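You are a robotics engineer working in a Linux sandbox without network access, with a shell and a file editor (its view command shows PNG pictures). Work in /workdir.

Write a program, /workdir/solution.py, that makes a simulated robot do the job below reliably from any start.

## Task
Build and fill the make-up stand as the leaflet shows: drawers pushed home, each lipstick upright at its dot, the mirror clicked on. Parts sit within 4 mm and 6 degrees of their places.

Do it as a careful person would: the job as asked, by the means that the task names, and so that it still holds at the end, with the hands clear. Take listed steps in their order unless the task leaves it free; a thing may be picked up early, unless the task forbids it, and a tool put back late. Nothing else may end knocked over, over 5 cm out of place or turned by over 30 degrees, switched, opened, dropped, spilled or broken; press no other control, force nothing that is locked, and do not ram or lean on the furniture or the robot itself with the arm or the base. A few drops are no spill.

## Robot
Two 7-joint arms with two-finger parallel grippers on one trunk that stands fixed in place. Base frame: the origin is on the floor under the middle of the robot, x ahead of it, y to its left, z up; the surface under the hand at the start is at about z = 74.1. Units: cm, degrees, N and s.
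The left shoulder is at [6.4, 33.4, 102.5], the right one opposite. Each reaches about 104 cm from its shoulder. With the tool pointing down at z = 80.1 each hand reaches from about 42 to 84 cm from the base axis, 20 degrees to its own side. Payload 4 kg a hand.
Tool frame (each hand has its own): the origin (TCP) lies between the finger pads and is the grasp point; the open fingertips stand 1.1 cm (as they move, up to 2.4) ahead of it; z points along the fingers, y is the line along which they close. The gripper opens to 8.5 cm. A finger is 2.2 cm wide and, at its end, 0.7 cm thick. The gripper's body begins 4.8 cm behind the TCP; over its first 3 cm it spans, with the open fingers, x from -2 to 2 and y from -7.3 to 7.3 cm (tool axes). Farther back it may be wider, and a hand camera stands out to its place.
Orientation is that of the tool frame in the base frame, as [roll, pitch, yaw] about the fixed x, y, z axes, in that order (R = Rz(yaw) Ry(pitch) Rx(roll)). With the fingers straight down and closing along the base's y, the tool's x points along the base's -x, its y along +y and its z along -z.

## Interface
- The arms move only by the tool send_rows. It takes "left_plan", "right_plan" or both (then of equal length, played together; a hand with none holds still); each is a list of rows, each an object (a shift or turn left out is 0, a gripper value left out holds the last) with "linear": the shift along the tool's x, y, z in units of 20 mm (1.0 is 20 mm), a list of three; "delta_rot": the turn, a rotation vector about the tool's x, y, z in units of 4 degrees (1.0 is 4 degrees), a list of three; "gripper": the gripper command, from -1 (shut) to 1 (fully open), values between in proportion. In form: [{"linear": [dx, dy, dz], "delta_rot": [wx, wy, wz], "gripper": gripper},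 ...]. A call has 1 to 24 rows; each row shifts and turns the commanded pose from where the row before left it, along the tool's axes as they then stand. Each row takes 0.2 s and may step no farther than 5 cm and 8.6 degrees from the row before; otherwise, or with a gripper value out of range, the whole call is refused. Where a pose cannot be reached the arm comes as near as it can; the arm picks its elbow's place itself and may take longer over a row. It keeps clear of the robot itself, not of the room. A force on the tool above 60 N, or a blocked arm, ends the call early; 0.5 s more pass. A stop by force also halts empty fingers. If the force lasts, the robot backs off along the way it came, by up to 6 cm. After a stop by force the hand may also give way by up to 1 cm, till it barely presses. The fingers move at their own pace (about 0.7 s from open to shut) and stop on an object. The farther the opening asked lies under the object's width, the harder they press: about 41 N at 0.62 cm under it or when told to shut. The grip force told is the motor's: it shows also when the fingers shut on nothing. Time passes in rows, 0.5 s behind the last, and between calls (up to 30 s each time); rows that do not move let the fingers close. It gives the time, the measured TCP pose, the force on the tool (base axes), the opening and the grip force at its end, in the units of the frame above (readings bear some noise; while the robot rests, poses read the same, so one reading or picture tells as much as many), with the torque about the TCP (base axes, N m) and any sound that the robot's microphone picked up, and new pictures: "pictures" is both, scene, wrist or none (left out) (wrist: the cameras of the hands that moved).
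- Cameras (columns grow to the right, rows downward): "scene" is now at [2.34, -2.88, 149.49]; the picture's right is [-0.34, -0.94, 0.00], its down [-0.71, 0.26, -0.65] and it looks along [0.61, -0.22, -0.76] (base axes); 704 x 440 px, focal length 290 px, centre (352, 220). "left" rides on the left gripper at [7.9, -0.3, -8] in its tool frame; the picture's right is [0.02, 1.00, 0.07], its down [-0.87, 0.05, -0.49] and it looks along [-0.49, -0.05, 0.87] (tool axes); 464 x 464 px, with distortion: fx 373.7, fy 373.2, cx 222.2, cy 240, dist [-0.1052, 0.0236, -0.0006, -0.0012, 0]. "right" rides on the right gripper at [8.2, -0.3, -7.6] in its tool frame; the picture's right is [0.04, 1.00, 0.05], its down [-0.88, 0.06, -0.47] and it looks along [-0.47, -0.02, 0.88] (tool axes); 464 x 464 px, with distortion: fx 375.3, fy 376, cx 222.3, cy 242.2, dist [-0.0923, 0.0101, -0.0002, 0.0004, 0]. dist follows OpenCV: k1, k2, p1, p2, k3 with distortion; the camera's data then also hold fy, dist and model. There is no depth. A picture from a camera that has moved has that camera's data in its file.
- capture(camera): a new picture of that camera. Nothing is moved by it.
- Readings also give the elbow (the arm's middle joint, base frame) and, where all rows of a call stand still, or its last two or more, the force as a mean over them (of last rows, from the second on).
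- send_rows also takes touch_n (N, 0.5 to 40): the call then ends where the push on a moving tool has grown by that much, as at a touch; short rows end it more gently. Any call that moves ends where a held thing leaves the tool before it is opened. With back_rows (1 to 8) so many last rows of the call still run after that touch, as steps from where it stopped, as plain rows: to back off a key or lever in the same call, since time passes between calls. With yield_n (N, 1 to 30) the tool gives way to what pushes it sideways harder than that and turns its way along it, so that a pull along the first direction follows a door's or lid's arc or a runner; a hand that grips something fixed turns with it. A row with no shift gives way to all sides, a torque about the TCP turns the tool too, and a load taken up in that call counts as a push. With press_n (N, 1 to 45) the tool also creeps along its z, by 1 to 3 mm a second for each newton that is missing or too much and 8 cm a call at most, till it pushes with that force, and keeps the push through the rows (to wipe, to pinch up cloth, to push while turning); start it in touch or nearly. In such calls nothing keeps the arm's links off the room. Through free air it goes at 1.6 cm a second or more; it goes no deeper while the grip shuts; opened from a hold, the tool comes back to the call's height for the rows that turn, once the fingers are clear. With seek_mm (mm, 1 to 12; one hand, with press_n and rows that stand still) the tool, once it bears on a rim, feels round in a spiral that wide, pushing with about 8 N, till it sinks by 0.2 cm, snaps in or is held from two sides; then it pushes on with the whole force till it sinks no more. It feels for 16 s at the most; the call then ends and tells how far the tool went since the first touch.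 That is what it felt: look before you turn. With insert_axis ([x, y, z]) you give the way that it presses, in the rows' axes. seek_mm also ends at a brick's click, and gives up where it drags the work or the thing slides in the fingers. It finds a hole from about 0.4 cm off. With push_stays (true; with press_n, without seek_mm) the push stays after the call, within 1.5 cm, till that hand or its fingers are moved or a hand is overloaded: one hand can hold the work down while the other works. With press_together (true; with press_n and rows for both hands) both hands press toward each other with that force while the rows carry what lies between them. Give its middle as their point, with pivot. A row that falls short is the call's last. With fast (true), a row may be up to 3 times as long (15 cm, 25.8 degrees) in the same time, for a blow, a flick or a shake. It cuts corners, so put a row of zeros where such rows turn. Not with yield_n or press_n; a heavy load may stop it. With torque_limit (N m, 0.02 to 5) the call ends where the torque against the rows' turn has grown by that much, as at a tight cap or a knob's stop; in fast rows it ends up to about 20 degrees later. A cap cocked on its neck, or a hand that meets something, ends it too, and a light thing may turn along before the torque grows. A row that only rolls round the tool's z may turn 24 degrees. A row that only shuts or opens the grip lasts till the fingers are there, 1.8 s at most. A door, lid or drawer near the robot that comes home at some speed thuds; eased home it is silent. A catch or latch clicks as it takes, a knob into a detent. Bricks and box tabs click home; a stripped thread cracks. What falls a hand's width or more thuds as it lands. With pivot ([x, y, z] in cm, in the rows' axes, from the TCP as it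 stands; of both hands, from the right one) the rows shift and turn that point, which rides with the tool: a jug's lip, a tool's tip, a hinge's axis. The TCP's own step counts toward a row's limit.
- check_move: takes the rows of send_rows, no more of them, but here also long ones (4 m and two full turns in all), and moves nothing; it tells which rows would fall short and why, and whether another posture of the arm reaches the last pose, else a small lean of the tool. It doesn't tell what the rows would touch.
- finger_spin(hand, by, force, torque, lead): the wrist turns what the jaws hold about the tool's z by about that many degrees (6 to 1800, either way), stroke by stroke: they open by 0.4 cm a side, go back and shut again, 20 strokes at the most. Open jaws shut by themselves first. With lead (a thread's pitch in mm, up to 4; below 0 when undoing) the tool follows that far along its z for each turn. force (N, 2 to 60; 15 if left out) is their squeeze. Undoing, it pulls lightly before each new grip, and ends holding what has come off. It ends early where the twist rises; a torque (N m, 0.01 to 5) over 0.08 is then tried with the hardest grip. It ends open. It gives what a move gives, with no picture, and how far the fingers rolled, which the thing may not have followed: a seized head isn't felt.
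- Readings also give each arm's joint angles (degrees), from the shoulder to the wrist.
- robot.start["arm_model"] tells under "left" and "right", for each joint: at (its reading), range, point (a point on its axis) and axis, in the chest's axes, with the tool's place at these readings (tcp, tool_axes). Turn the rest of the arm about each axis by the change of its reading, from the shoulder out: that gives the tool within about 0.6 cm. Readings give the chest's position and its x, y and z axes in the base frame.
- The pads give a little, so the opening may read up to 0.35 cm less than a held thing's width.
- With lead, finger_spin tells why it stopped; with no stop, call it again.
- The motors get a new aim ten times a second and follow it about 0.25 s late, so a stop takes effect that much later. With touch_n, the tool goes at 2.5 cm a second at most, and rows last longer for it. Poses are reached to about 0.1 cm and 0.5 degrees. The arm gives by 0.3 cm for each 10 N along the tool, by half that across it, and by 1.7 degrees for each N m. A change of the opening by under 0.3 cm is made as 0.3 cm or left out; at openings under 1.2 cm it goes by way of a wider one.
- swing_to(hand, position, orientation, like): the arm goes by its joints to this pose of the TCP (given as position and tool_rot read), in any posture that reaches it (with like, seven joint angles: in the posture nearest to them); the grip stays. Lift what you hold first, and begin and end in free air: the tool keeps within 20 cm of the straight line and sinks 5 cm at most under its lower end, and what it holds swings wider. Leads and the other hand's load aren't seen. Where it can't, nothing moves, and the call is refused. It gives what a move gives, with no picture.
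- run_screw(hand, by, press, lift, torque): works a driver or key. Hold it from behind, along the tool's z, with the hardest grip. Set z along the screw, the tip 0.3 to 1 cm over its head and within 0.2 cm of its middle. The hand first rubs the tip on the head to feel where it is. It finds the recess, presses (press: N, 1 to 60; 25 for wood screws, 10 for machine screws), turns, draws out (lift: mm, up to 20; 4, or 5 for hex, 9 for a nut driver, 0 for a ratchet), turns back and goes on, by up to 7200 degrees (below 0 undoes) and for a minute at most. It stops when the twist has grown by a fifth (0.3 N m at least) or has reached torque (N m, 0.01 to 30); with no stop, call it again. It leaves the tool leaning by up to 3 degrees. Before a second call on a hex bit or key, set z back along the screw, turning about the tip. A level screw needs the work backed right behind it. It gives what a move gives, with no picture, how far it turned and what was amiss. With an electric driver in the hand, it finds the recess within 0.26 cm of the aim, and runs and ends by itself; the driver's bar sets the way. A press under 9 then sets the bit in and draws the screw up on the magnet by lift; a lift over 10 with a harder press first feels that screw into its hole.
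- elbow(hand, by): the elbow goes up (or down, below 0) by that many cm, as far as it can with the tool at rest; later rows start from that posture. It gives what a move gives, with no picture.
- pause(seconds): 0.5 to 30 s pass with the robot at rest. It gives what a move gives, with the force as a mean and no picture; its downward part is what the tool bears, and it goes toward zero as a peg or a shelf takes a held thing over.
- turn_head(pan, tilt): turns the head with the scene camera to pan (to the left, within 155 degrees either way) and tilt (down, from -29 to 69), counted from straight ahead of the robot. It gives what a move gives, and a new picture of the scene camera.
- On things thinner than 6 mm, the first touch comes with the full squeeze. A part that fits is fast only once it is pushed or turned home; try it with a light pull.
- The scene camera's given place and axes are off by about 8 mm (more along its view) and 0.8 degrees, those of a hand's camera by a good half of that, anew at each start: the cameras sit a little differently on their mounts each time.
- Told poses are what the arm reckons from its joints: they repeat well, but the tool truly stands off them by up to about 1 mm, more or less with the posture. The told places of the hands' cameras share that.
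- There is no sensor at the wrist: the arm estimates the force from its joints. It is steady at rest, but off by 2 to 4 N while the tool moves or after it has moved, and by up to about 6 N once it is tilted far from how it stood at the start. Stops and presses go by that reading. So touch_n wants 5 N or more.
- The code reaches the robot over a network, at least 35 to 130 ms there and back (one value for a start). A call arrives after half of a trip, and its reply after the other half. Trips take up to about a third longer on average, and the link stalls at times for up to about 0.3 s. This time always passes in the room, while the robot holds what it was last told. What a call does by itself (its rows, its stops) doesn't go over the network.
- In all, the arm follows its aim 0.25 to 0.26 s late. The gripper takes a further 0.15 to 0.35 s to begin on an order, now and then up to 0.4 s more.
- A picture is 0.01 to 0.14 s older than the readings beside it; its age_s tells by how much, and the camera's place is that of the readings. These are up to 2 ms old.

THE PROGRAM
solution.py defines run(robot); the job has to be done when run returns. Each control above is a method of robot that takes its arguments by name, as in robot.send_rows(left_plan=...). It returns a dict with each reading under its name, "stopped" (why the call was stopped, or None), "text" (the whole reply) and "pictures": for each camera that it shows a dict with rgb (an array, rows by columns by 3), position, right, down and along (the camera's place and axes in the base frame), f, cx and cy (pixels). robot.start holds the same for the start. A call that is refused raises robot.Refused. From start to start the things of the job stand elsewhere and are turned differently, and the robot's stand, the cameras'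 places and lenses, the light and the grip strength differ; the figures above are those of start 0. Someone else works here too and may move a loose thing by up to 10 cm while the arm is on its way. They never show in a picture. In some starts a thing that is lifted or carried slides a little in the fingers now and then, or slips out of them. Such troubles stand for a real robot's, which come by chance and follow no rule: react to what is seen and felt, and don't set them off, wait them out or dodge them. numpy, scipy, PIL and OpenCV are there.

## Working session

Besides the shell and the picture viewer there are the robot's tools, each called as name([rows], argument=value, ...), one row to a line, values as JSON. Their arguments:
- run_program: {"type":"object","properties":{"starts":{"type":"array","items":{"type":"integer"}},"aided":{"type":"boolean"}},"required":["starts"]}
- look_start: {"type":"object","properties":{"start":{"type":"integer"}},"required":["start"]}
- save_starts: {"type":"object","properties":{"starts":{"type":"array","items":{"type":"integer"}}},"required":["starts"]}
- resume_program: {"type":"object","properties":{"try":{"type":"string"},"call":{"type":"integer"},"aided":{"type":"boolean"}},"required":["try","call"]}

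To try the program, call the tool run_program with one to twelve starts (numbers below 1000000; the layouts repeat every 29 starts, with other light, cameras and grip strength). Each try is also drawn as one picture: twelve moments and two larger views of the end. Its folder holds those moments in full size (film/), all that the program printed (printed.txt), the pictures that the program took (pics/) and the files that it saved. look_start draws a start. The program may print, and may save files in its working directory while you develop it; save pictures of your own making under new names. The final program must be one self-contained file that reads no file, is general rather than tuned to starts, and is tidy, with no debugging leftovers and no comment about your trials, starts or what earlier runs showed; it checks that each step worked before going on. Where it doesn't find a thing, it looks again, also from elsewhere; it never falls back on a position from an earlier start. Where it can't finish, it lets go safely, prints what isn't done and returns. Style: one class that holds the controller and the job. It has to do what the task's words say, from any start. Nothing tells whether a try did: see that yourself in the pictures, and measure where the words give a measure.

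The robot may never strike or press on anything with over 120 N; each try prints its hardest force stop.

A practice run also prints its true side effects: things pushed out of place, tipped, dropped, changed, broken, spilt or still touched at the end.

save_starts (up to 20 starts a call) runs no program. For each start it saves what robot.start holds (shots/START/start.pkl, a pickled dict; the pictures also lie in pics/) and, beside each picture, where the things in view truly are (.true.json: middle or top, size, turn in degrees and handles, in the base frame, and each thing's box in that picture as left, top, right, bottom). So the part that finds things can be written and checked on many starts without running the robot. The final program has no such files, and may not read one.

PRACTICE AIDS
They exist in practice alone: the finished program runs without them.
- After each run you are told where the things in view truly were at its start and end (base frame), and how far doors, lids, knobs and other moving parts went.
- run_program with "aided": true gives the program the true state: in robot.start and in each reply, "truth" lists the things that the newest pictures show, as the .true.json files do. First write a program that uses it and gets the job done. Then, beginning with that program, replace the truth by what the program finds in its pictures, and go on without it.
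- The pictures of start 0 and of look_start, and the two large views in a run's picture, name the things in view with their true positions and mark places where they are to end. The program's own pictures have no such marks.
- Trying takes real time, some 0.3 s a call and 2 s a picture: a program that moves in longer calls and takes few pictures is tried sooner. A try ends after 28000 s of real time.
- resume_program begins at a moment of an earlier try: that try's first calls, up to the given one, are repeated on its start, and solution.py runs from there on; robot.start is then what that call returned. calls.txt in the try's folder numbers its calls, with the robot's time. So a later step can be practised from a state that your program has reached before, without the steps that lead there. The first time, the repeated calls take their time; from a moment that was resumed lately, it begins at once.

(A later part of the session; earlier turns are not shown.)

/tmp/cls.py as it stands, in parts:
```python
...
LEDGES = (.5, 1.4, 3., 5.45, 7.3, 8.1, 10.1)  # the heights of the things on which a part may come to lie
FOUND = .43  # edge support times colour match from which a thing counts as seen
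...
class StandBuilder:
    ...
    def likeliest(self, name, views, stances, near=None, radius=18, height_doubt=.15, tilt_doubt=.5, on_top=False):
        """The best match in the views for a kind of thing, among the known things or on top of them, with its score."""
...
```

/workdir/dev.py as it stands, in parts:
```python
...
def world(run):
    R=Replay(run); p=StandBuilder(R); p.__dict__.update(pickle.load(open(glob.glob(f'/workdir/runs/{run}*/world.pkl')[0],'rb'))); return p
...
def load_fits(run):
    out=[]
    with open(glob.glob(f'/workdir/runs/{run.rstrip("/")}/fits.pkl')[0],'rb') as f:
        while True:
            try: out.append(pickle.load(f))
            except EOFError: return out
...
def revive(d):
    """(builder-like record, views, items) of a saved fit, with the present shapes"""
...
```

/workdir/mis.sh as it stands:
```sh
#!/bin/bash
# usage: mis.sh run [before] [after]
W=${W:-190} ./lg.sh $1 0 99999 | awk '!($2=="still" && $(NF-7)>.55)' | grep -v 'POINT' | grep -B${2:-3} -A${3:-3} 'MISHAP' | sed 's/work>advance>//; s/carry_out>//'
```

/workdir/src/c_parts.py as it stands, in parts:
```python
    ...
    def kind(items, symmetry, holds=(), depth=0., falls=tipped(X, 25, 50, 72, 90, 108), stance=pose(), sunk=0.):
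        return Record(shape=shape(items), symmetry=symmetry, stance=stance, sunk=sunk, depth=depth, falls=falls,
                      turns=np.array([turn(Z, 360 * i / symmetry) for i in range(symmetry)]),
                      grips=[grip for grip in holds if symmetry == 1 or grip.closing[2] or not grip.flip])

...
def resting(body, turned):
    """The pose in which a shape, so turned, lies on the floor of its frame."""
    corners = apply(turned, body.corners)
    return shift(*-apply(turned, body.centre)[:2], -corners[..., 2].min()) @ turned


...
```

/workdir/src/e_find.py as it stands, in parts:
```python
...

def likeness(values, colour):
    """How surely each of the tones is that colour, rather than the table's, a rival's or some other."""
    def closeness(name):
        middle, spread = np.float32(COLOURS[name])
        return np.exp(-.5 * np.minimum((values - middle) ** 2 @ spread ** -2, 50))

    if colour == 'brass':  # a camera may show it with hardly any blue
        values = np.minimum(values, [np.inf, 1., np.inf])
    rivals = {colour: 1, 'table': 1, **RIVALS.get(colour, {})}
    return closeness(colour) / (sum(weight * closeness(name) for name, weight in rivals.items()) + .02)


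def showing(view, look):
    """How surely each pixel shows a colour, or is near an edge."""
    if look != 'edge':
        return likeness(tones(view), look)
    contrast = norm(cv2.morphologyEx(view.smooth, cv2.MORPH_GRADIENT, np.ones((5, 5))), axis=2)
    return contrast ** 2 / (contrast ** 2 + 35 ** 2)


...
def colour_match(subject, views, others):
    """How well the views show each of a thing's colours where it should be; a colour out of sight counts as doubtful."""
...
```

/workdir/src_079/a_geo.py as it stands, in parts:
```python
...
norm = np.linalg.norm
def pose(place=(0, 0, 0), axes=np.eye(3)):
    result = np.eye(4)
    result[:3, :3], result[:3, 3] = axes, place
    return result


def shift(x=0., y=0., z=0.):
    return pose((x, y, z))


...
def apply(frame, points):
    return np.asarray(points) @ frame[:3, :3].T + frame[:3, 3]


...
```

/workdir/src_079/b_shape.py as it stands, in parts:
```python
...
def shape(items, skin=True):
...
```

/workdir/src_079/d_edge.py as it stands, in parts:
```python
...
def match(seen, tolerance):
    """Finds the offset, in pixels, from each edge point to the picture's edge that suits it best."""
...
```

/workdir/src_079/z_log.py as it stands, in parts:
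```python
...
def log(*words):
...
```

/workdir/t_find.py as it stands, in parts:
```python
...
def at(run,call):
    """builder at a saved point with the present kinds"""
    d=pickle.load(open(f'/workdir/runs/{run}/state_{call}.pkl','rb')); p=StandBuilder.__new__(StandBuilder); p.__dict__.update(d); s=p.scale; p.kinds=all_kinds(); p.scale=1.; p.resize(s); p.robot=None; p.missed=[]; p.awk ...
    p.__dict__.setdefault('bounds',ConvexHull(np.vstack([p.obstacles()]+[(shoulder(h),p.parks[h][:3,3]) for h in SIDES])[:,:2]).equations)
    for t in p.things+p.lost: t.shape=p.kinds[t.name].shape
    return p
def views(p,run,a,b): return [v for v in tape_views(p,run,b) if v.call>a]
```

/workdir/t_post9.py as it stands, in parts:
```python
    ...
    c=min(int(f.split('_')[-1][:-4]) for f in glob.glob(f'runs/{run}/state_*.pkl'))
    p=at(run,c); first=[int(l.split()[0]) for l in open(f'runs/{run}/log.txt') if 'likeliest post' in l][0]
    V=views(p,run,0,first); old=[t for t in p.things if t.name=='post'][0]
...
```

View /workdir/v/a.jpg

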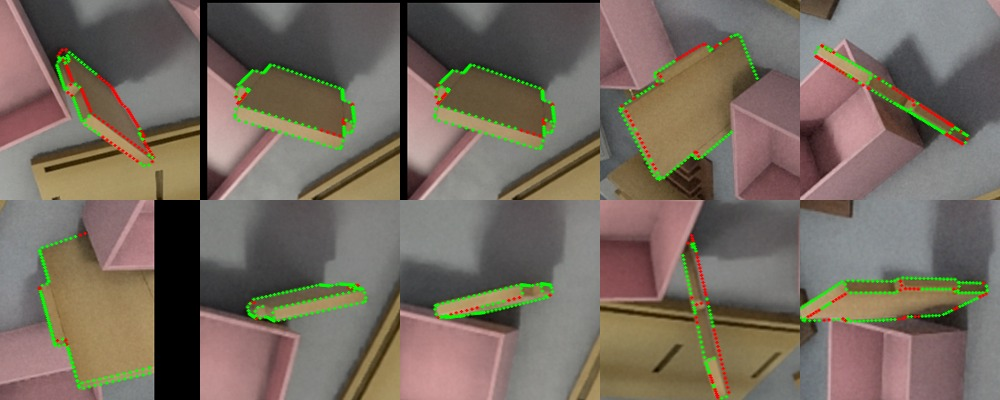

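```bash
cd /workdir && cat > t_ref2.py <<'E'
from t_find import *
import dev,re
dev.log=lambda *a:0
for f in sorted(glob.glob('runs/0[5-7]*/log.txt')):
    L=open(f).read().split('\n'); run=f.split('/')[1]
    for l in L:
        m=re.match(r'(\d+) \S+ REFOUND (upright)',l)
        if not m: continue
        call,name=int(m[1]),m[2]
        try:
            st=max(c for c in [int(re.findall(r'state_(\d+)',g)[0]) for g in glob.glob(f'runs/{run}/state_*.pkl')] if c<call)
            p=at(run,st); V=views(p,run,st,call)
            q,_,its=revive([d for d in load_fits(run) if d['call']==call][-1])
        except Exception as e: print(run,call,'skip',type(e).__name__); continue
        it=its[0]; p.things=[t for t in q.things if t is not it and not t.hand]; kind=p.kinds[name]
        near=np.r_[apply(it.pose,it.shape.centre)[:2],p.height+2]
        out=[]
        for falls in (kind.falls[:-2],kind.falls):
            stances=[(kind.stance,kind.sunk)]+[(resting(kind.shape,f),0.) for f in falls]
            perches=[(shift(z=z*p.scale)@s,0.) for s,_ in stances[1:] for z in LEDGES if abs(s[2,:2]).max()>.99 or z in LEDGES[1:3]]
            r=p.likeliest(name,V,stances,near,height_doubt=.4,tilt_doubt=6)
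            if r[0]<FOUND+.1: r=max(r,p.likeliest(name,V,perches,near,on_top=True,height_doubt=.4,tilt_doubt=6),key=first_of)
            out+=[round(r[0],2),round(norm(apply(r[1].pose,kind.shape.centre)-apply(it.pose,kind.shape.centre)),2),'|']
        print(run,call,len(V),'z',round(apply(it.pose,kind.shape.centre)[2]-p.height,1),'up',it.pose[2,:3],*out,flush=True)
E
cat > t_brass.py <<'E'
from t_find import *
import dev,re
dev.log=lambda *a:0
new=dev.likeness
s=open('/workdir/src_079/e_find.py').read(); exec(s[s.index('def likeness'):s.index('def showing')],dev.__dict__); old=dev.likeness
rows={}
for f in sorted(glob.glob('runs/07*/world.pkl')):
    run=f.split('/')[1]
    try:
        st=[int(l.split()[0]) for l in open(f'runs/{run}/log.txt') if ' POINT 1\n' in l][0]; p=at(run,st); V=views(p,run,max(st-70,0),st)
    except Exception as e: continue
    for t in p.things:
        if 'brass' in t.shape.colours:
            r=[]
            for dev.likeness in (old,new): r.append(colour_match(t,V,p.things))
            rows.setdefault(t.name.split()[-1],[]).append(r)
for k,r in rows.items(): r=np.array(r); print(k,len(r),'min',r.min(0),'5%',np.percentile(r,5,axis=0),'median',np.median(r,0),'worst change',(r[:,1]-r[:,0]).min().round(3))
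E
(timeout 570 python t_brass.py > /tmp/b.txt 2>&1 &) ; timeout 570 python t_ref2.py; cat /tmp/b.txt
```

```text
058_start130 299 17 z 1.4 up [-0.97 -0.06  0.23] 0.68 0.08 | 0.68 0.08 |
058_start130 372 21 z 1.2 up [-0.97  0.    0.22] 0.69 0.07 | 0.69 0.07 |
058_start155 474 19 z 1.2 up [-0.98 -0.07  0.17] 0.74 0.13 | 0.74 0.13 |
060_start131 159 19 z 2.0 up [-1.    0.07  0.01] 0.6 0.02 | 0.6 0.02 |
061_start147 171 21 z 3.5 up [-0.55  0.    0.84] 0.7 0.01 | 0.7 0.01 |
065_start167 295 23 z 4.3 up [0.2  0.   0.98] 0.67 0.02 | 0.67 0.02 |
065_start167 503 23 z 5.8 up [ 0. -0.  1.] 0.74 0.03 | 0.74 0.03 |
065_start167 514 26 z 1.8 up [-1.    0.03  0.  ] 0.66 0.13 | 0.66 0.13 |
065_start167 636 21 z 0.3 up [-1.  0. -0.] 0.72 0.03 | 0.72 0.03 |
068_start176 190 21 z 3.5 up [-0.54  0.    0.84] 0.65 0.01 | 0.65 0.01 |
deck 31 min [0.57 0.86] 5% [0.65 0.87] median [0.86 0.91] worst change 0.0
drawer 62 min [0.73 0.73] 5% [0.79 0.79] median [0.88 0.88] worst change -0.0
lipstick 186 min [0.69 0.69] 5% [0.75 0.75] median [0.81 0.81] worst change -0.0
brush 124 min [0.76 0.76] 5% [0.79 0.79] median [0.85 0.85] worst change -0.0
mirror 31 min [0.79 0.79] 5% [0.81 0.81] median [0.89 0.9 ] worst change -0.0Traceback (most recent call last):
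  File "/workdir/t_ref2.py", line 21, in <module>
    r=p.likeliest(name,V,stances,near,height_doubt=.4,tilt_doubt=6)
  File "/tmp/cls.py", line 369, in likeliest
    for rank, (_, offered) in enumerate(itertools.islice(ranked, 60)):
                              ~~~~~~~~~^^^^^^^^^^^^^^^^^^^^^^^^^^^^^^
    value = next()
  File "/tmp/cls.py", line 349, in offers
    for score, frame in proposals(marks, period, layer, area if area.any() else self.table):
                        ~~~~~~~~~^^^^^^^^^^^^^^^^^^^^^^^^^^^^^^^^^^^^^^^^^^^^^^^^^^^^^^^^^^
  File "/workdir/src/e_find.py", line 179, in proposals
    padded = mark.weight * np.pad(layer(mark.colour, round(mark.place[2] / .7) * .7), 90)
                                  ~~~~~^^^^^^^^^^^^^^^^^^^^^^^^^^^^^^^^^^^^^^^^^^^^^
  File "/workdir/src/e_find.py", line 110, in layer
    return area * sums[..., 0] / (sums[..., 1] + 255 * doubt)
                  ~~~~^^^^^^^^
TypeError: 'int' object is not subscriptable
```

```bash
cd /workdir && sed -i "s#glob.glob('runs/0\[5-7\]\*/log.txt'))#g for g in glob.glob('runs/0[5-7]*/log.txt') if g>'runs/068_start177')#; s#^        it=its\[0\]#        if not V: print(run,call,'no views'); continue\n        it=its[0]#" t_ref2.py && timeout 570 python t_ref2.py; python build.py
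```

```text
070_start171 217 no views
070_start171 228 no views
073_start195 231 25 z 1.3 up [-0.96  0.    0.27] 0.64 0.06 | 0.64 0.06 |
079_start217 303 49 z 1.4 up [-0.96 -0.02  0.27] 0.37 5.44 | 0.36 0.84 |
079_start217 640 19 z 0.4 up [-1.  0. -0.] 0.64 0.05 | 0.64 0.05 |
079_start224 208 21 z 3.4 up [-0.9   0.43 -0.09] 0.64 0.02 | 0.64 0.02 |
079_start224 289 23 z 3.3 up [-0.9   0.44 -0.  ] 0.62 0.04 | 0.62 0.04 |
079_start225 418 19 z 1.2 up [-0.99  0.14  0.  ] 0.73 0.07 | 0.73 0.07 |
2696 lines
```

run_program(starts=[217,225,227,228,229,230,231,232])

```text
start 217: the program ran to its end; ended at 1352 s after 820 calls; force stops 0; side effects: none; picture: runs/080_start217/film.png
truly, at the start (base frame, cm): make-up stand base middle [56.1, 1.5, 74.1], turned -20.0 degrees; upright panel middle [70.4, 40.6, 77.5], turned 79.0 degrees; upright panel middle [70.7, 38.1, 77.5], turned 75.0 degrees; upright panel middle [68.8, 32.8, 77.5], turned 79.0 degrees; white back panel middle [71.2, 44.5, 77.1], turned -11.0 degrees; pink drawer middle [46.7, 23.6, 76.2], turned -97.0 degrees; pink drawer middle [71.3, 16.8, 76.2], turned -164.0 degrees; top deck middle [85.2, -15.5, 75.3], turned 123.0 degrees; ruby lipstick middle [60.4, -44.8, 77.0], turned -110.0 degrees; rose lipstick middle [62.5, -16.2, 77.0], turned -115.0 degrees; coral lipstick middle [44.7, -29.9, 77.0], turned 61.0 degrees; plum lipstick middle [61.5, -32.4, 77.0], turned -134.0 degrees; cocoa lipstick middle [57.2, -19.9, 77.0], turned 51.0 degrees; onyx lipstick middle [49.1, -18.6, 77.0], turned 126.0 degrees; black powder brush middle [42.1, -18.9, 80.5], turned 159.0 degrees; teal shadow brush middle [41.1, -23.3, 79.7], turned -134.0 degrees
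truly, at the end (base frame, cm): make-up stand base middle [50.5, -1.8, 74.1], turned -94.0 degrees; upright panel middle [49.8, -13.5, 77.7], turned 87.0 degrees; upright panel middle [51.4, 10.0, 77.7], turned -94.0 degrees; pink drawer middle [50.1, 4.1, 77.6], turned -94.0 degrees; pink drawer middle [49.4, -7.7, 77.6], turned -94.0 degrees; top deck middle [51.0, -1.8, 82.5], turned -94.0 degrees; ruby lipstick middle [51.3, 7.1, 85.5], turned -54.0 degrees; rose lipstick middle [51.1, 3.6, 85.5], turned -134.0 degrees; coral lipstick middle [50.9, 0.0, 85.5], turned 145.0 degrees; plum lipstick middle [50.6, -3.5, 85.5], turned -108.0 degrees; cocoa lipstick middle [50.4, -7.1, 85.5], turned 63.0 degrees; onyx lipstick middle [50.2, -10.7, 85.5], turned -87.0 degrees; black powder brush middle [56.4, 7.8, 88.2], turned 65.0 degrees; teal shadow brush middle [55.5, -7.7, 87.4], turned -123.0 degrees; teal shadow brush middle [56.1, 3.5, 87.4], turned -114.0 degrees; black powder brush middle [55.1, -12.0, 88.2], turned 109.0 degrees
Mishap: the back panel does not sit right.
The stand is built and filled.
calls 820 real 1460

start 225: the program ran to its end; ended at 1284 s after 809 calls; force stops 0; side effects: none; picture: runs/080_start225/film.png
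truly, at the start (base frame, cm): make-up stand base middle [57.9, -9.9, 74.2], turned -30.0 degrees; upright panel middle [66.7, 33.9, 77.5], turned 81.0 degrees; upright panel middle [66.5, 27.9, 77.5], turned 82.0 degrees; upright panel middle [65.9, 24.0, 77.5], turned 82.0 degrees; white back panel middle [66.6, 36.0, 77.1], turned 172.0 degrees; pink drawer middle [58.8, 8.3, 76.2], turned -88.0 degrees; pink drawer middle [74.0, 7.2, 76.2], turned 170.0 degrees; top deck middle [71.6, -38.0, 75.3], turned 159.0 degrees; ruby lipstick middle [52.2, -41.9, 77.1], turned 173.0 degrees; rose lipstick middle [52.9, -24.6, 77.1], turned -117.0 degrees; coral lipstick middle [54.0, -33.5, 77.1], turned -134.0 degrees; plum lipstick middle [49.9, -50.1, 77.1], turned -165.0 degrees; cocoa lipstick middle [49.9, -27.9, 77.1], turned -44.0 degrees; onyx lipstick middle [70.9, -53.7, 77.1], turned 174.0 degrees; black powder brush middle [42.1, -31.1, 80.5], turned 49.0 degrees; teal shadow brush middle [42.4, -35.5, 79.7], turned -105.0 degrees
truly, at the end (base frame, cm): make-up stand base middle [52.3, -4.0, 74.2], turned -89.0 degrees; upright panel middle [52.6, -15.8, 77.8], turned 92.0 degrees; upright panel middle [52.4, -4.0, 77.8], turned -88.0 degrees; upright panel middle [52.2, 7.7, 77.8], turned -89.0 degrees; pink drawer middle [51.4, 1.8, 77.6], turned -89.0 degrees; pink drawer middle [51.7, -9.9, 77.6], turned -89.0 degrees; top deck middle [52.8, -4.0, 82.5], turned -89.0 degrees; ruby lipstick middle [52.4, 4.9, 85.5], turned -140.0 degrees; rose lipstick middle [52.4, 1.3, 85.5], turned -86.0 degrees; coral lipstick middle [52.5, -2.3, 85.5], turned -88.0 degrees; plum lipstick middle [52.6, -5.8, 85.5], turned -104.0 degrees; cocoa lipstick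 middle [52.6, -9.5, 85.5], turned -27.0 degrees; onyx lipstick middle [52.7, -13.0, 85.5], turned -125.0 degrees; black powder brush middle [57.3, 6.0, 88.2], turned 78.0 degrees; teal shadow brush middle [57.7, -9.5, 87.4], turned -101.0 degrees; teal shadow brush middle [57.4, 1.7, 87.4], turned -145.0 degrees
Mishap: the fingers met something on their way to the upright.
The stand is built and filled.
calls 809 real 1439

start 227: the program ran to its end; ended at 1175 s after 720 calls; force stops 0; side effects: none; picture: runs/080_start227/film.png
truly, at the start (base frame, cm): make-up stand base middle [54.5, 14.9, 74.1], turned -175.0 degrees; upright panel middle [58.2, 58.5, 77.2], turned 120.0 degrees; upright panel middle [62.2, 54.8, 77.2], turned 123.0 degrees; upright panel middle [64.2, 51.7, 77.2], turned 123.0 degrees; white back panel middle [58.2, 61.1, 76.8], turned -147.0 degrees; pink drawer middle [46.1, 31.0, 76.0], turned -102.0 degrees; pink drawer middle [62.6, 33.0, 76.0], turned -72.0 degrees; top deck middle [78.7, -13.7, 75.1], turned 90.0 degrees; ruby lipstick middle [62.8, -33.6, 76.7], turned 159.0 degrees; rose lipstick middle [60.8, -3.3, 76.7], turned -72.0 degrees; coral lipstick middle [66.8, -28.5, 76.7], turned -25.0 degrees; plum lipstick middle [53.8, -3.8, 76.7], turned -46.0 degrees; cocoa lipstick middle [62.5, -16.7, 76.7], turned 137.0 degrees; onyx lipstick middle [60.6, -21.5, 76.7], turned 111.0 degrees; black powder brush middle [45.3, -3.6, 80.0], turned 77.0 degrees; teal shadow brush middle [45.8, -7.7, 79.2], turned -153.0 degrees
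truly, at the end (base frame, cm): make-up stand base middle [54.4, 14.8, 74.1], turned -175.0 degrees; upright panel middle [65.3, 15.8, 77.4], turned 5.0 degrees; upright panel middle [43.5, 13.8, 77.4], turned 5.0 degrees; upright panel middle [54.4, 14.8, 77.4], turned 6.0 degrees; pink drawer middle [49.0, 15.0, 77.2], turned -174.0 degrees; pink drawer middle [59.8, 16.0, 77.2], turned -175.0 degrees; top deck middle [54.4, 14.5, 81.8], turned -175.0 degrees; ruby lipstick middle [62.7, 15.5, 84.6], turned -60.0 degrees; rose lipstick middle [59.4, 15.2, 84.6], turned -50.0 degrees; coral lipstick middle [56.1, 14.9, 84.6], turned 11.0 degrees; plum lipstick middle [52.8, 14.5, 84.6], turned -10.0 degrees; cocoa lipstick middle [49.5, 14.3, 84.6], turned -143.0 degrees; onyx lipstick middle [46.1, 13.9, 84.6], turned 145.0 degrees; black powder brush middle [64.0, 10.9, 87.1], turned 38.0 degrees; teal shadow brush middle [49.7, 9.5, 86.4], turned -177.0 degrees; teal shadow brush middle [60.0, 10.5, 86.4], turned 80.0 degrees
The stand is built and filled.
calls 720 real 1287

start 228: the program ran to its end; ended at 1463 s after 998 calls; force stops 0; side effects: none; picture: runs/080_start228/film.png
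truly, at the start (base frame, cm): make-up stand base middle [60.7, 18.6, 74.9], turned 139.0 degrees; upright panel middle [64.2, 63.2, 78.1], turned 118.0 degrees; upright panel middle [66.0, 59.8, 78.1], turned 117.0 degrees; upright panel middle [67.8, 56.4, 78.1], turned 118.0 degrees; white back panel middle [62.5, 66.7, 77.8], turned -153.0 degrees; pink drawer middle [45.9, 40.0, 76.9], turned -70.0 degrees; pink drawer middle [61.5, 41.5, 76.9], turned -83.0 degrees; top deck middle [92.6, -7.3, 76.0], turned 119.0 degrees; ruby lipstick middle [68.2, -3.8, 77.7], turned -74.0 degrees; rose lipstick middle [72.4, -16.4, 77.7], turned -98.0 degrees; coral lipstick middle [70.2, 2.5, 77.7], turned -107.0 degrees; plum lipstick middle [63.0, -7.2, 77.7], turned -96.0 degrees; cocoa lipstick middle [74.8, -10.7, 77.7], turned -54.0 degrees; onyx lipstick middle [74.3, -0.6, 77.7], turned 71.0 degrees; black powder brush middle [54.7, -2.4, 81.1], turned -99.0 degrees; teal shadow brush middle [58.7, -21.3, 80.3], turned 166.0 degrees
truly, at the end (base frame, cm): make-up stand base middle [60.7, 18.6, 74.9], turned 139.0 degrees; upright panel middle [60.7, 18.5, 78.4], turned -40.0 degrees; upright panel middle [69.3, 11.1, 78.4], turned -41.0 degrees; upright panel middle [52.1, 26.0, 78.4], turned -40.0 degrees; white back panel middle [56.5, 13.8, 77.9], turned 139.0 degrees; pink drawer middle [65.5, 15.4, 78.2], turned 139.0 degrees; pink drawer middle [56.9, 22.9, 78.2], turned 139.0 degrees; top deck middle [60.4, 18.2, 82.9], turned 139.0 degrees; ruby lipstick middle [67.1, 12.7, 85.9], turned -40.0 degrees; rose lipstick middle [64.5, 15.0, 85.9], turned -94.0 degrees; coral lipstick middle [61.9, 17.3, 85.9], turned 47.0 degrees; plum lipstick middle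 [59.3, 19.5, 85.9], turned -62.0 degrees; cocoa lipstick middle [56.6, 21.9, 85.9], turned 100.0 degrees; onyx lipstick middle [54.1, 24.0, 85.9], turned 120.0 degrees; black powder brush middle [50.1, 21.0, 88.5], turned -48.0 degrees; teal shadow brush middle [53.3, 18.2, 87.7], turned 156.0 degrees
Mishap: a part is not in its place.
Mishap: the drawer is not in its place.
Mishap: the drawer is not in its place.
The stand is built and filled.
calls 998 real 1523

start 229: the program ran to its end; ended at 1406 s after 865 calls; force stops 0; side effects: none; picture: runs/080_start229/film.png
truly, at the start (base frame, cm): make-up stand base middle [64.1, 16.6, 74.2], turned -62.0 degrees; upright panel middle [57.7, 61.9, 77.4], turned 133.0 degrees; upright panel middle [57.5, 58.9, 77.4], turned 134.0 degrees; upright panel middle [62.8, 56.4, 77.4], turned 133.0 degrees; white back panel middle [55.1, 64.6, 77.0], turned 43.0 degrees; pink drawer middle [45.8, 38.6, 76.1], turned 22.0 degrees; pink drawer middle [62.3, 43.9, 76.1], turned -80.0 degrees; top deck middle [92.2, 5.1, 75.3], turned 171.0 degrees; ruby lipstick middle [71.9, -1.3, 76.9], turned -112.0 degrees; rose lipstick middle [73.5, 2.3, 76.9], turned 37.0 degrees; coral lipstick middle [59.0, -11.7, 76.9], turned -91.0 degrees; cocoa lipstick middle [72.4, -8.7, 76.9], turned 5.0 degrees; onyx lipstick middle [60.4, -4.0, 76.9], turned -180.0 degrees; black powder brush middle [49.1, 2.0, 80.2], turned 138.0 degrees; teal shadow brush middle [50.5, -1.9, 79.5], turned 24.0 degrees; teal shadow brush middle [53.3, -9.9, 79.5], turned 19.0 degrees
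truly, at the end (base frame, cm): make-up stand base middle [61.4, 19.8, 74.2], turned -90.0 degrees; upright panel middle [61.4, 8.7, 77.6], turned -90.0 degrees; upright panel middle [61.5, 19.7, 77.6], turned -90.0 degrees; upright panel middle [61.6, 30.8, 77.6], turned 89.0 degrees; pink drawer middle [60.7, 25.3, 77.4], turned -90.0 degrees; pink drawer middle [60.6, 14.3, 77.4], turned -90.0 degrees; top deck middle [61.9, 19.8, 82.0], turned -90.0 degrees; ruby lipstick middle [61.7, 28.2, 84.9], turned -37.0 degrees; rose lipstick middle [61.6, 24.8, 84.9], turned 22.0 degrees; coral lipstick middle [61.6, 21.4, 84.9], turned -1.0 degrees; plum lipstick middle [61.5, 18.1, 84.9], turned 69.0 degrees; cocoa lipstick middle [61.5, 14.8, 84.9], turned 51.0 degrees; onyx lipstick middle [61.6, 11.3, 84.9], turned 179.0 degrees; black powder brush middle [66.4, 29.1, 87.4], turned 27.0 degrees; teal shadow brush middle [66.4, 25.0, 86.6], turned 55.0 degrees; teal shadow brush middle [66.4, 14.5, 86.6], turned 41.0 degrees
Mishap: stopped in row 4 (left hand): the held thing left the tool.
The stand is built and filled.
calls 865 real 1509

start 230: the program ran to its end; ended at 1212 s after 735 calls; force stops 0; side effects: none; picture: runs/080_start230/film.png
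truly, at the start (base frame, cm): make-up stand base middle [70.6, 3.9, 73.7], turned 58.0 degrees; upright panel middle [66.4, 45.5, 76.9], turned 85.0 degrees; upright panel middle [66.1, 41.7, 76.9], turned 86.0 degrees; upright panel middle [65.7, 38.0, 76.9], turned 85.0 degrees; white back panel middle [66.7, 49.2, 76.5], turned 175.0 degrees; pink drawer middle [54.7, 25.4, 75.6], turned -82.0 degrees; pink drawer middle [71.6, 25.7, 75.6], turned -92.0 degrees; top deck middle [85.7, -23.0, 74.8], turned -70.0 degrees; ruby lipstick middle [71.5, -36.1, 76.4], turned -127.0 degrees; rose lipstick middle [63.5, -30.2, 76.4], turned 160.0 degrees; coral lipstick middle [62.6, -20.9, 76.4], turned -34.0 degrees; plum lipstick middle [66.9, -26.3, 76.4], turned -29.0 degrees; cocoa lipstick middle [63.7, -16.3, 76.4], turned -95.0 degrees; onyx lipstick middle [74.7, -27.8, 76.4], turned -49.0 degrees; black powder brush middle [51.7, -19.3, 79.7], turned -54.0 degrees; teal shadow brush middle [53.4, -23.2, 79.0], turned -65.0 degrees
truly, at the end (base frame, cm): make-up stand base middle [55.7, 0.9, 73.7], turned -76.0 degrees; upright panel middle [53.2, 11.7, 77.1], turned -76.0 degrees; upright panel middle [58.5, -9.9, 77.1], turned -76.0 degrees; white back panel middle [61.8, 2.4, 76.6], turned 104.0 degrees; pink drawer middle [56.4, -4.7, 76.9], turned -76.0 degrees; pink drawer middle [53.7, 6.1, 76.9], turned -76.0 degrees; top deck middle [56.2, 1.0, 81.6], turned -76.0 degrees; ruby lipstick middle [54.0, 9.2, 84.4], turned -83.0 degrees; rose lipstick middle [54.8, 5.8, 84.4], turned 160.0 degrees; coral lipstick middle [55.5, 2.6, 84.4], turned -5.0 degrees; plum lipstick middle [56.3, -0.8, 84.4], turned -16.0 degrees; cocoa lipstick middle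 [57.2, -4.1, 84.4], turned -82.0 degrees; onyx lipstick middle [58.0, -7.4, 84.4], turned 47.0 degrees; black powder brush middle [58.4, 11.2, 87.0], turned -73.0 degrees; teal shadow brush middle [59.4, 7.2, 86.2], turned -38.0 degrees; teal shadow brush middle [61.9, -3.1, 86.2], turned -80.0 degrees
The stand is built and filled.
calls 735 real 1315

start 231: the program ran to its end; ended at 1136 s after 715 calls; force stops 0; side effects: none; picture: runs/080_start231/film.png
truly, at the start (base frame, cm): make-up stand base middle [49.0, 12.6, 75.5], turned -154.0 degrees; upright panel middle [57.7, 55.8, 78.7], turned 117.0 degrees; upright panel middle [58.5, 53.6, 78.7], turned 120.0 degrees; upright panel middle [61.2, 49.1, 78.7], turned 117.0 degrees; white back panel middle [55.9, 59.2, 78.3], turned -153.0 degrees; pink drawer middle [43.8, 26.3, 77.4], turned 111.0 degrees; pink drawer middle [68.6, 29.9, 77.4], turned -102.0 degrees; top deck middle [84.1, -2.9, 76.5], turned -113.0 degrees; ruby lipstick middle [66.7, -13.5, 78.2], turned 18.0 degrees; rose lipstick middle [54.7, -30.4, 78.2], turned 101.0 degrees; coral lipstick middle [59.8, -15.3, 78.2], turned -146.0 degrees; plum lipstick middle [63.2, -18.3, 78.2], turned -5.0 degrees; cocoa lipstick middle [58.0, -43.2, 78.2], turned -93.0 degrees; onyx lipstick middle [62.6, -3.9, 78.2], turned -34.0 degrees; black powder brush middle [49.1, -1.3, 81.5], turned -49.0 degrees; teal shadow brush middle [49.3, -5.6, 80.8], turned 149.0 degrees
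truly, at the end (base frame, cm): make-up stand base middle [49.1, 12.5, 75.5], turned -154.0 degrees; upright panel middle [59.2, 17.3, 78.9], turned 26.0 degrees; upright panel middle [49.1, 12.4, 78.9], turned 26.0 degrees; upright panel middle [39.0, 7.6, 78.9], turned 26.0 degrees; pink drawer middle [53.8, 15.5, 78.7], turned -154.0 degrees; pink drawer middle [43.7, 10.8, 78.7], turned -154.0 degrees; top deck middle [49.3, 12.1, 83.4], turned -155.0 degrees; ruby lipstick middle [56.9, 16.0, 86.3], turned 43.0 degrees; rose lipstick middle [53.8, 14.6, 86.3], turned 143.0 degrees; coral lipstick middle [50.8, 13.1, 86.3], turned -135.0 degrees; plum lipstick middle [47.6, 11.6, 86.3], turned -9.0 degrees; cocoa lipstick middle [44.5, 10.2, 86.3], turned -82.0 degrees; onyx lipstick middle [41.5, 8.8, 86.3], turned -8.0 degrees; black powder brush middle [59.8, 12.0, 88.8], turned 128.0 degrees; teal shadow brush middle [56.1, 10.3, 88.1], turned 144.0 degrees; teal shadow brush middle [46.5, 5.8, 88.1], turned 60.0 degrees
The stand is built and filled.
calls 715 real 1233

start 232: the program ran to its end; ended at 1198 s after 762 calls; force stops 0; side effects: none; picture: runs/080_start232/film.png
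truly, at the start (base frame, cm): make-up stand base middle [65.2, -16.6, 74.8], turned 159.0 degrees; upright panel middle [72.3, 28.7, 78.0], turned 129.0 degrees; upright panel middle [75.9, 25.0, 78.0], turned 129.0 degrees; upright panel middle [78.3, 22.0, 78.0], turned 129.0 degrees; white back panel middle [71.1, 31.0, 77.6], turned -141.0 degrees; pink drawer middle [50.4, 5.2, 76.7], turned -121.0 degrees; pink drawer middle [72.1, 2.2, 76.7], turned -85.0 degrees; top deck middle [69.4, -50.0, 75.9], turned -76.0 degrees; ruby lipstick middle [36.5, -54.4, 77.5], turned 29.0 degrees; rose lipstick middle [53.4, -45.1, 77.5], turned 79.0 degrees; coral lipstick middle [61.9, -28.7, 77.5], turned 40.0 degrees; plum lipstick middle [49.6, -62.4, 77.5], turned -172.0 degrees; cocoa lipstick middle [45.1, -27.3, 77.5], turned -4.0 degrees; onyx lipstick middle [41.9, -23.6, 77.5], turned -83.0 degrees; black powder brush middle [44.7, -36.0, 80.9], turned 147.0 degrees; teal shadow brush middle [44.5, -40.4, 80.1], turned 172.0 degrees
truly, at the end (base frame, cm): make-up stand base middle [56.4, -14.0, 74.8], turned -171.0 degrees; upright panel middle [67.6, -12.3, 78.2], turned 9.0 degrees; upright panel middle [45.2, -16.0, 78.2], turned 10.0 degrees; upright panel middle [56.4, -14.2, 78.2], turned 10.0 degrees; pink drawer middle [50.7, -14.2, 78.1], turned -170.0 degrees; pink drawer middle [61.9, -12.4, 78.1], turned -171.0 degrees; top deck middle [56.5, -14.6, 82.8], turned -171.0 degrees; ruby lipstick middle [64.9, -12.9, 85.7], turned 84.0 degrees; rose lipstick middle [61.5, -13.5, 85.7], turned 103.0 degrees; coral lipstick middle [58.2, -14.1, 85.7], turned 50.0 degrees; plum lipstick middle [54.7, -14.7, 85.7], turned -148.0 degrees; cocoa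 lipstick middle [51.3, -15.2, 85.7], turned -25.0 degrees; onyx lipstick middle [47.9, -15.7, 85.7], turned -73.0 degrees; black powder brush middle [47.7, -20.8, 88.3], turned -161.0 degrees; teal shadow brush middle [62.5, -18.2, 87.5], turned 136.0 degrees; teal shadow brush middle [51.9, -20.1, 87.5], turned 25.0 degrees
The stand is built and filled.
calls 762 real 1276
```

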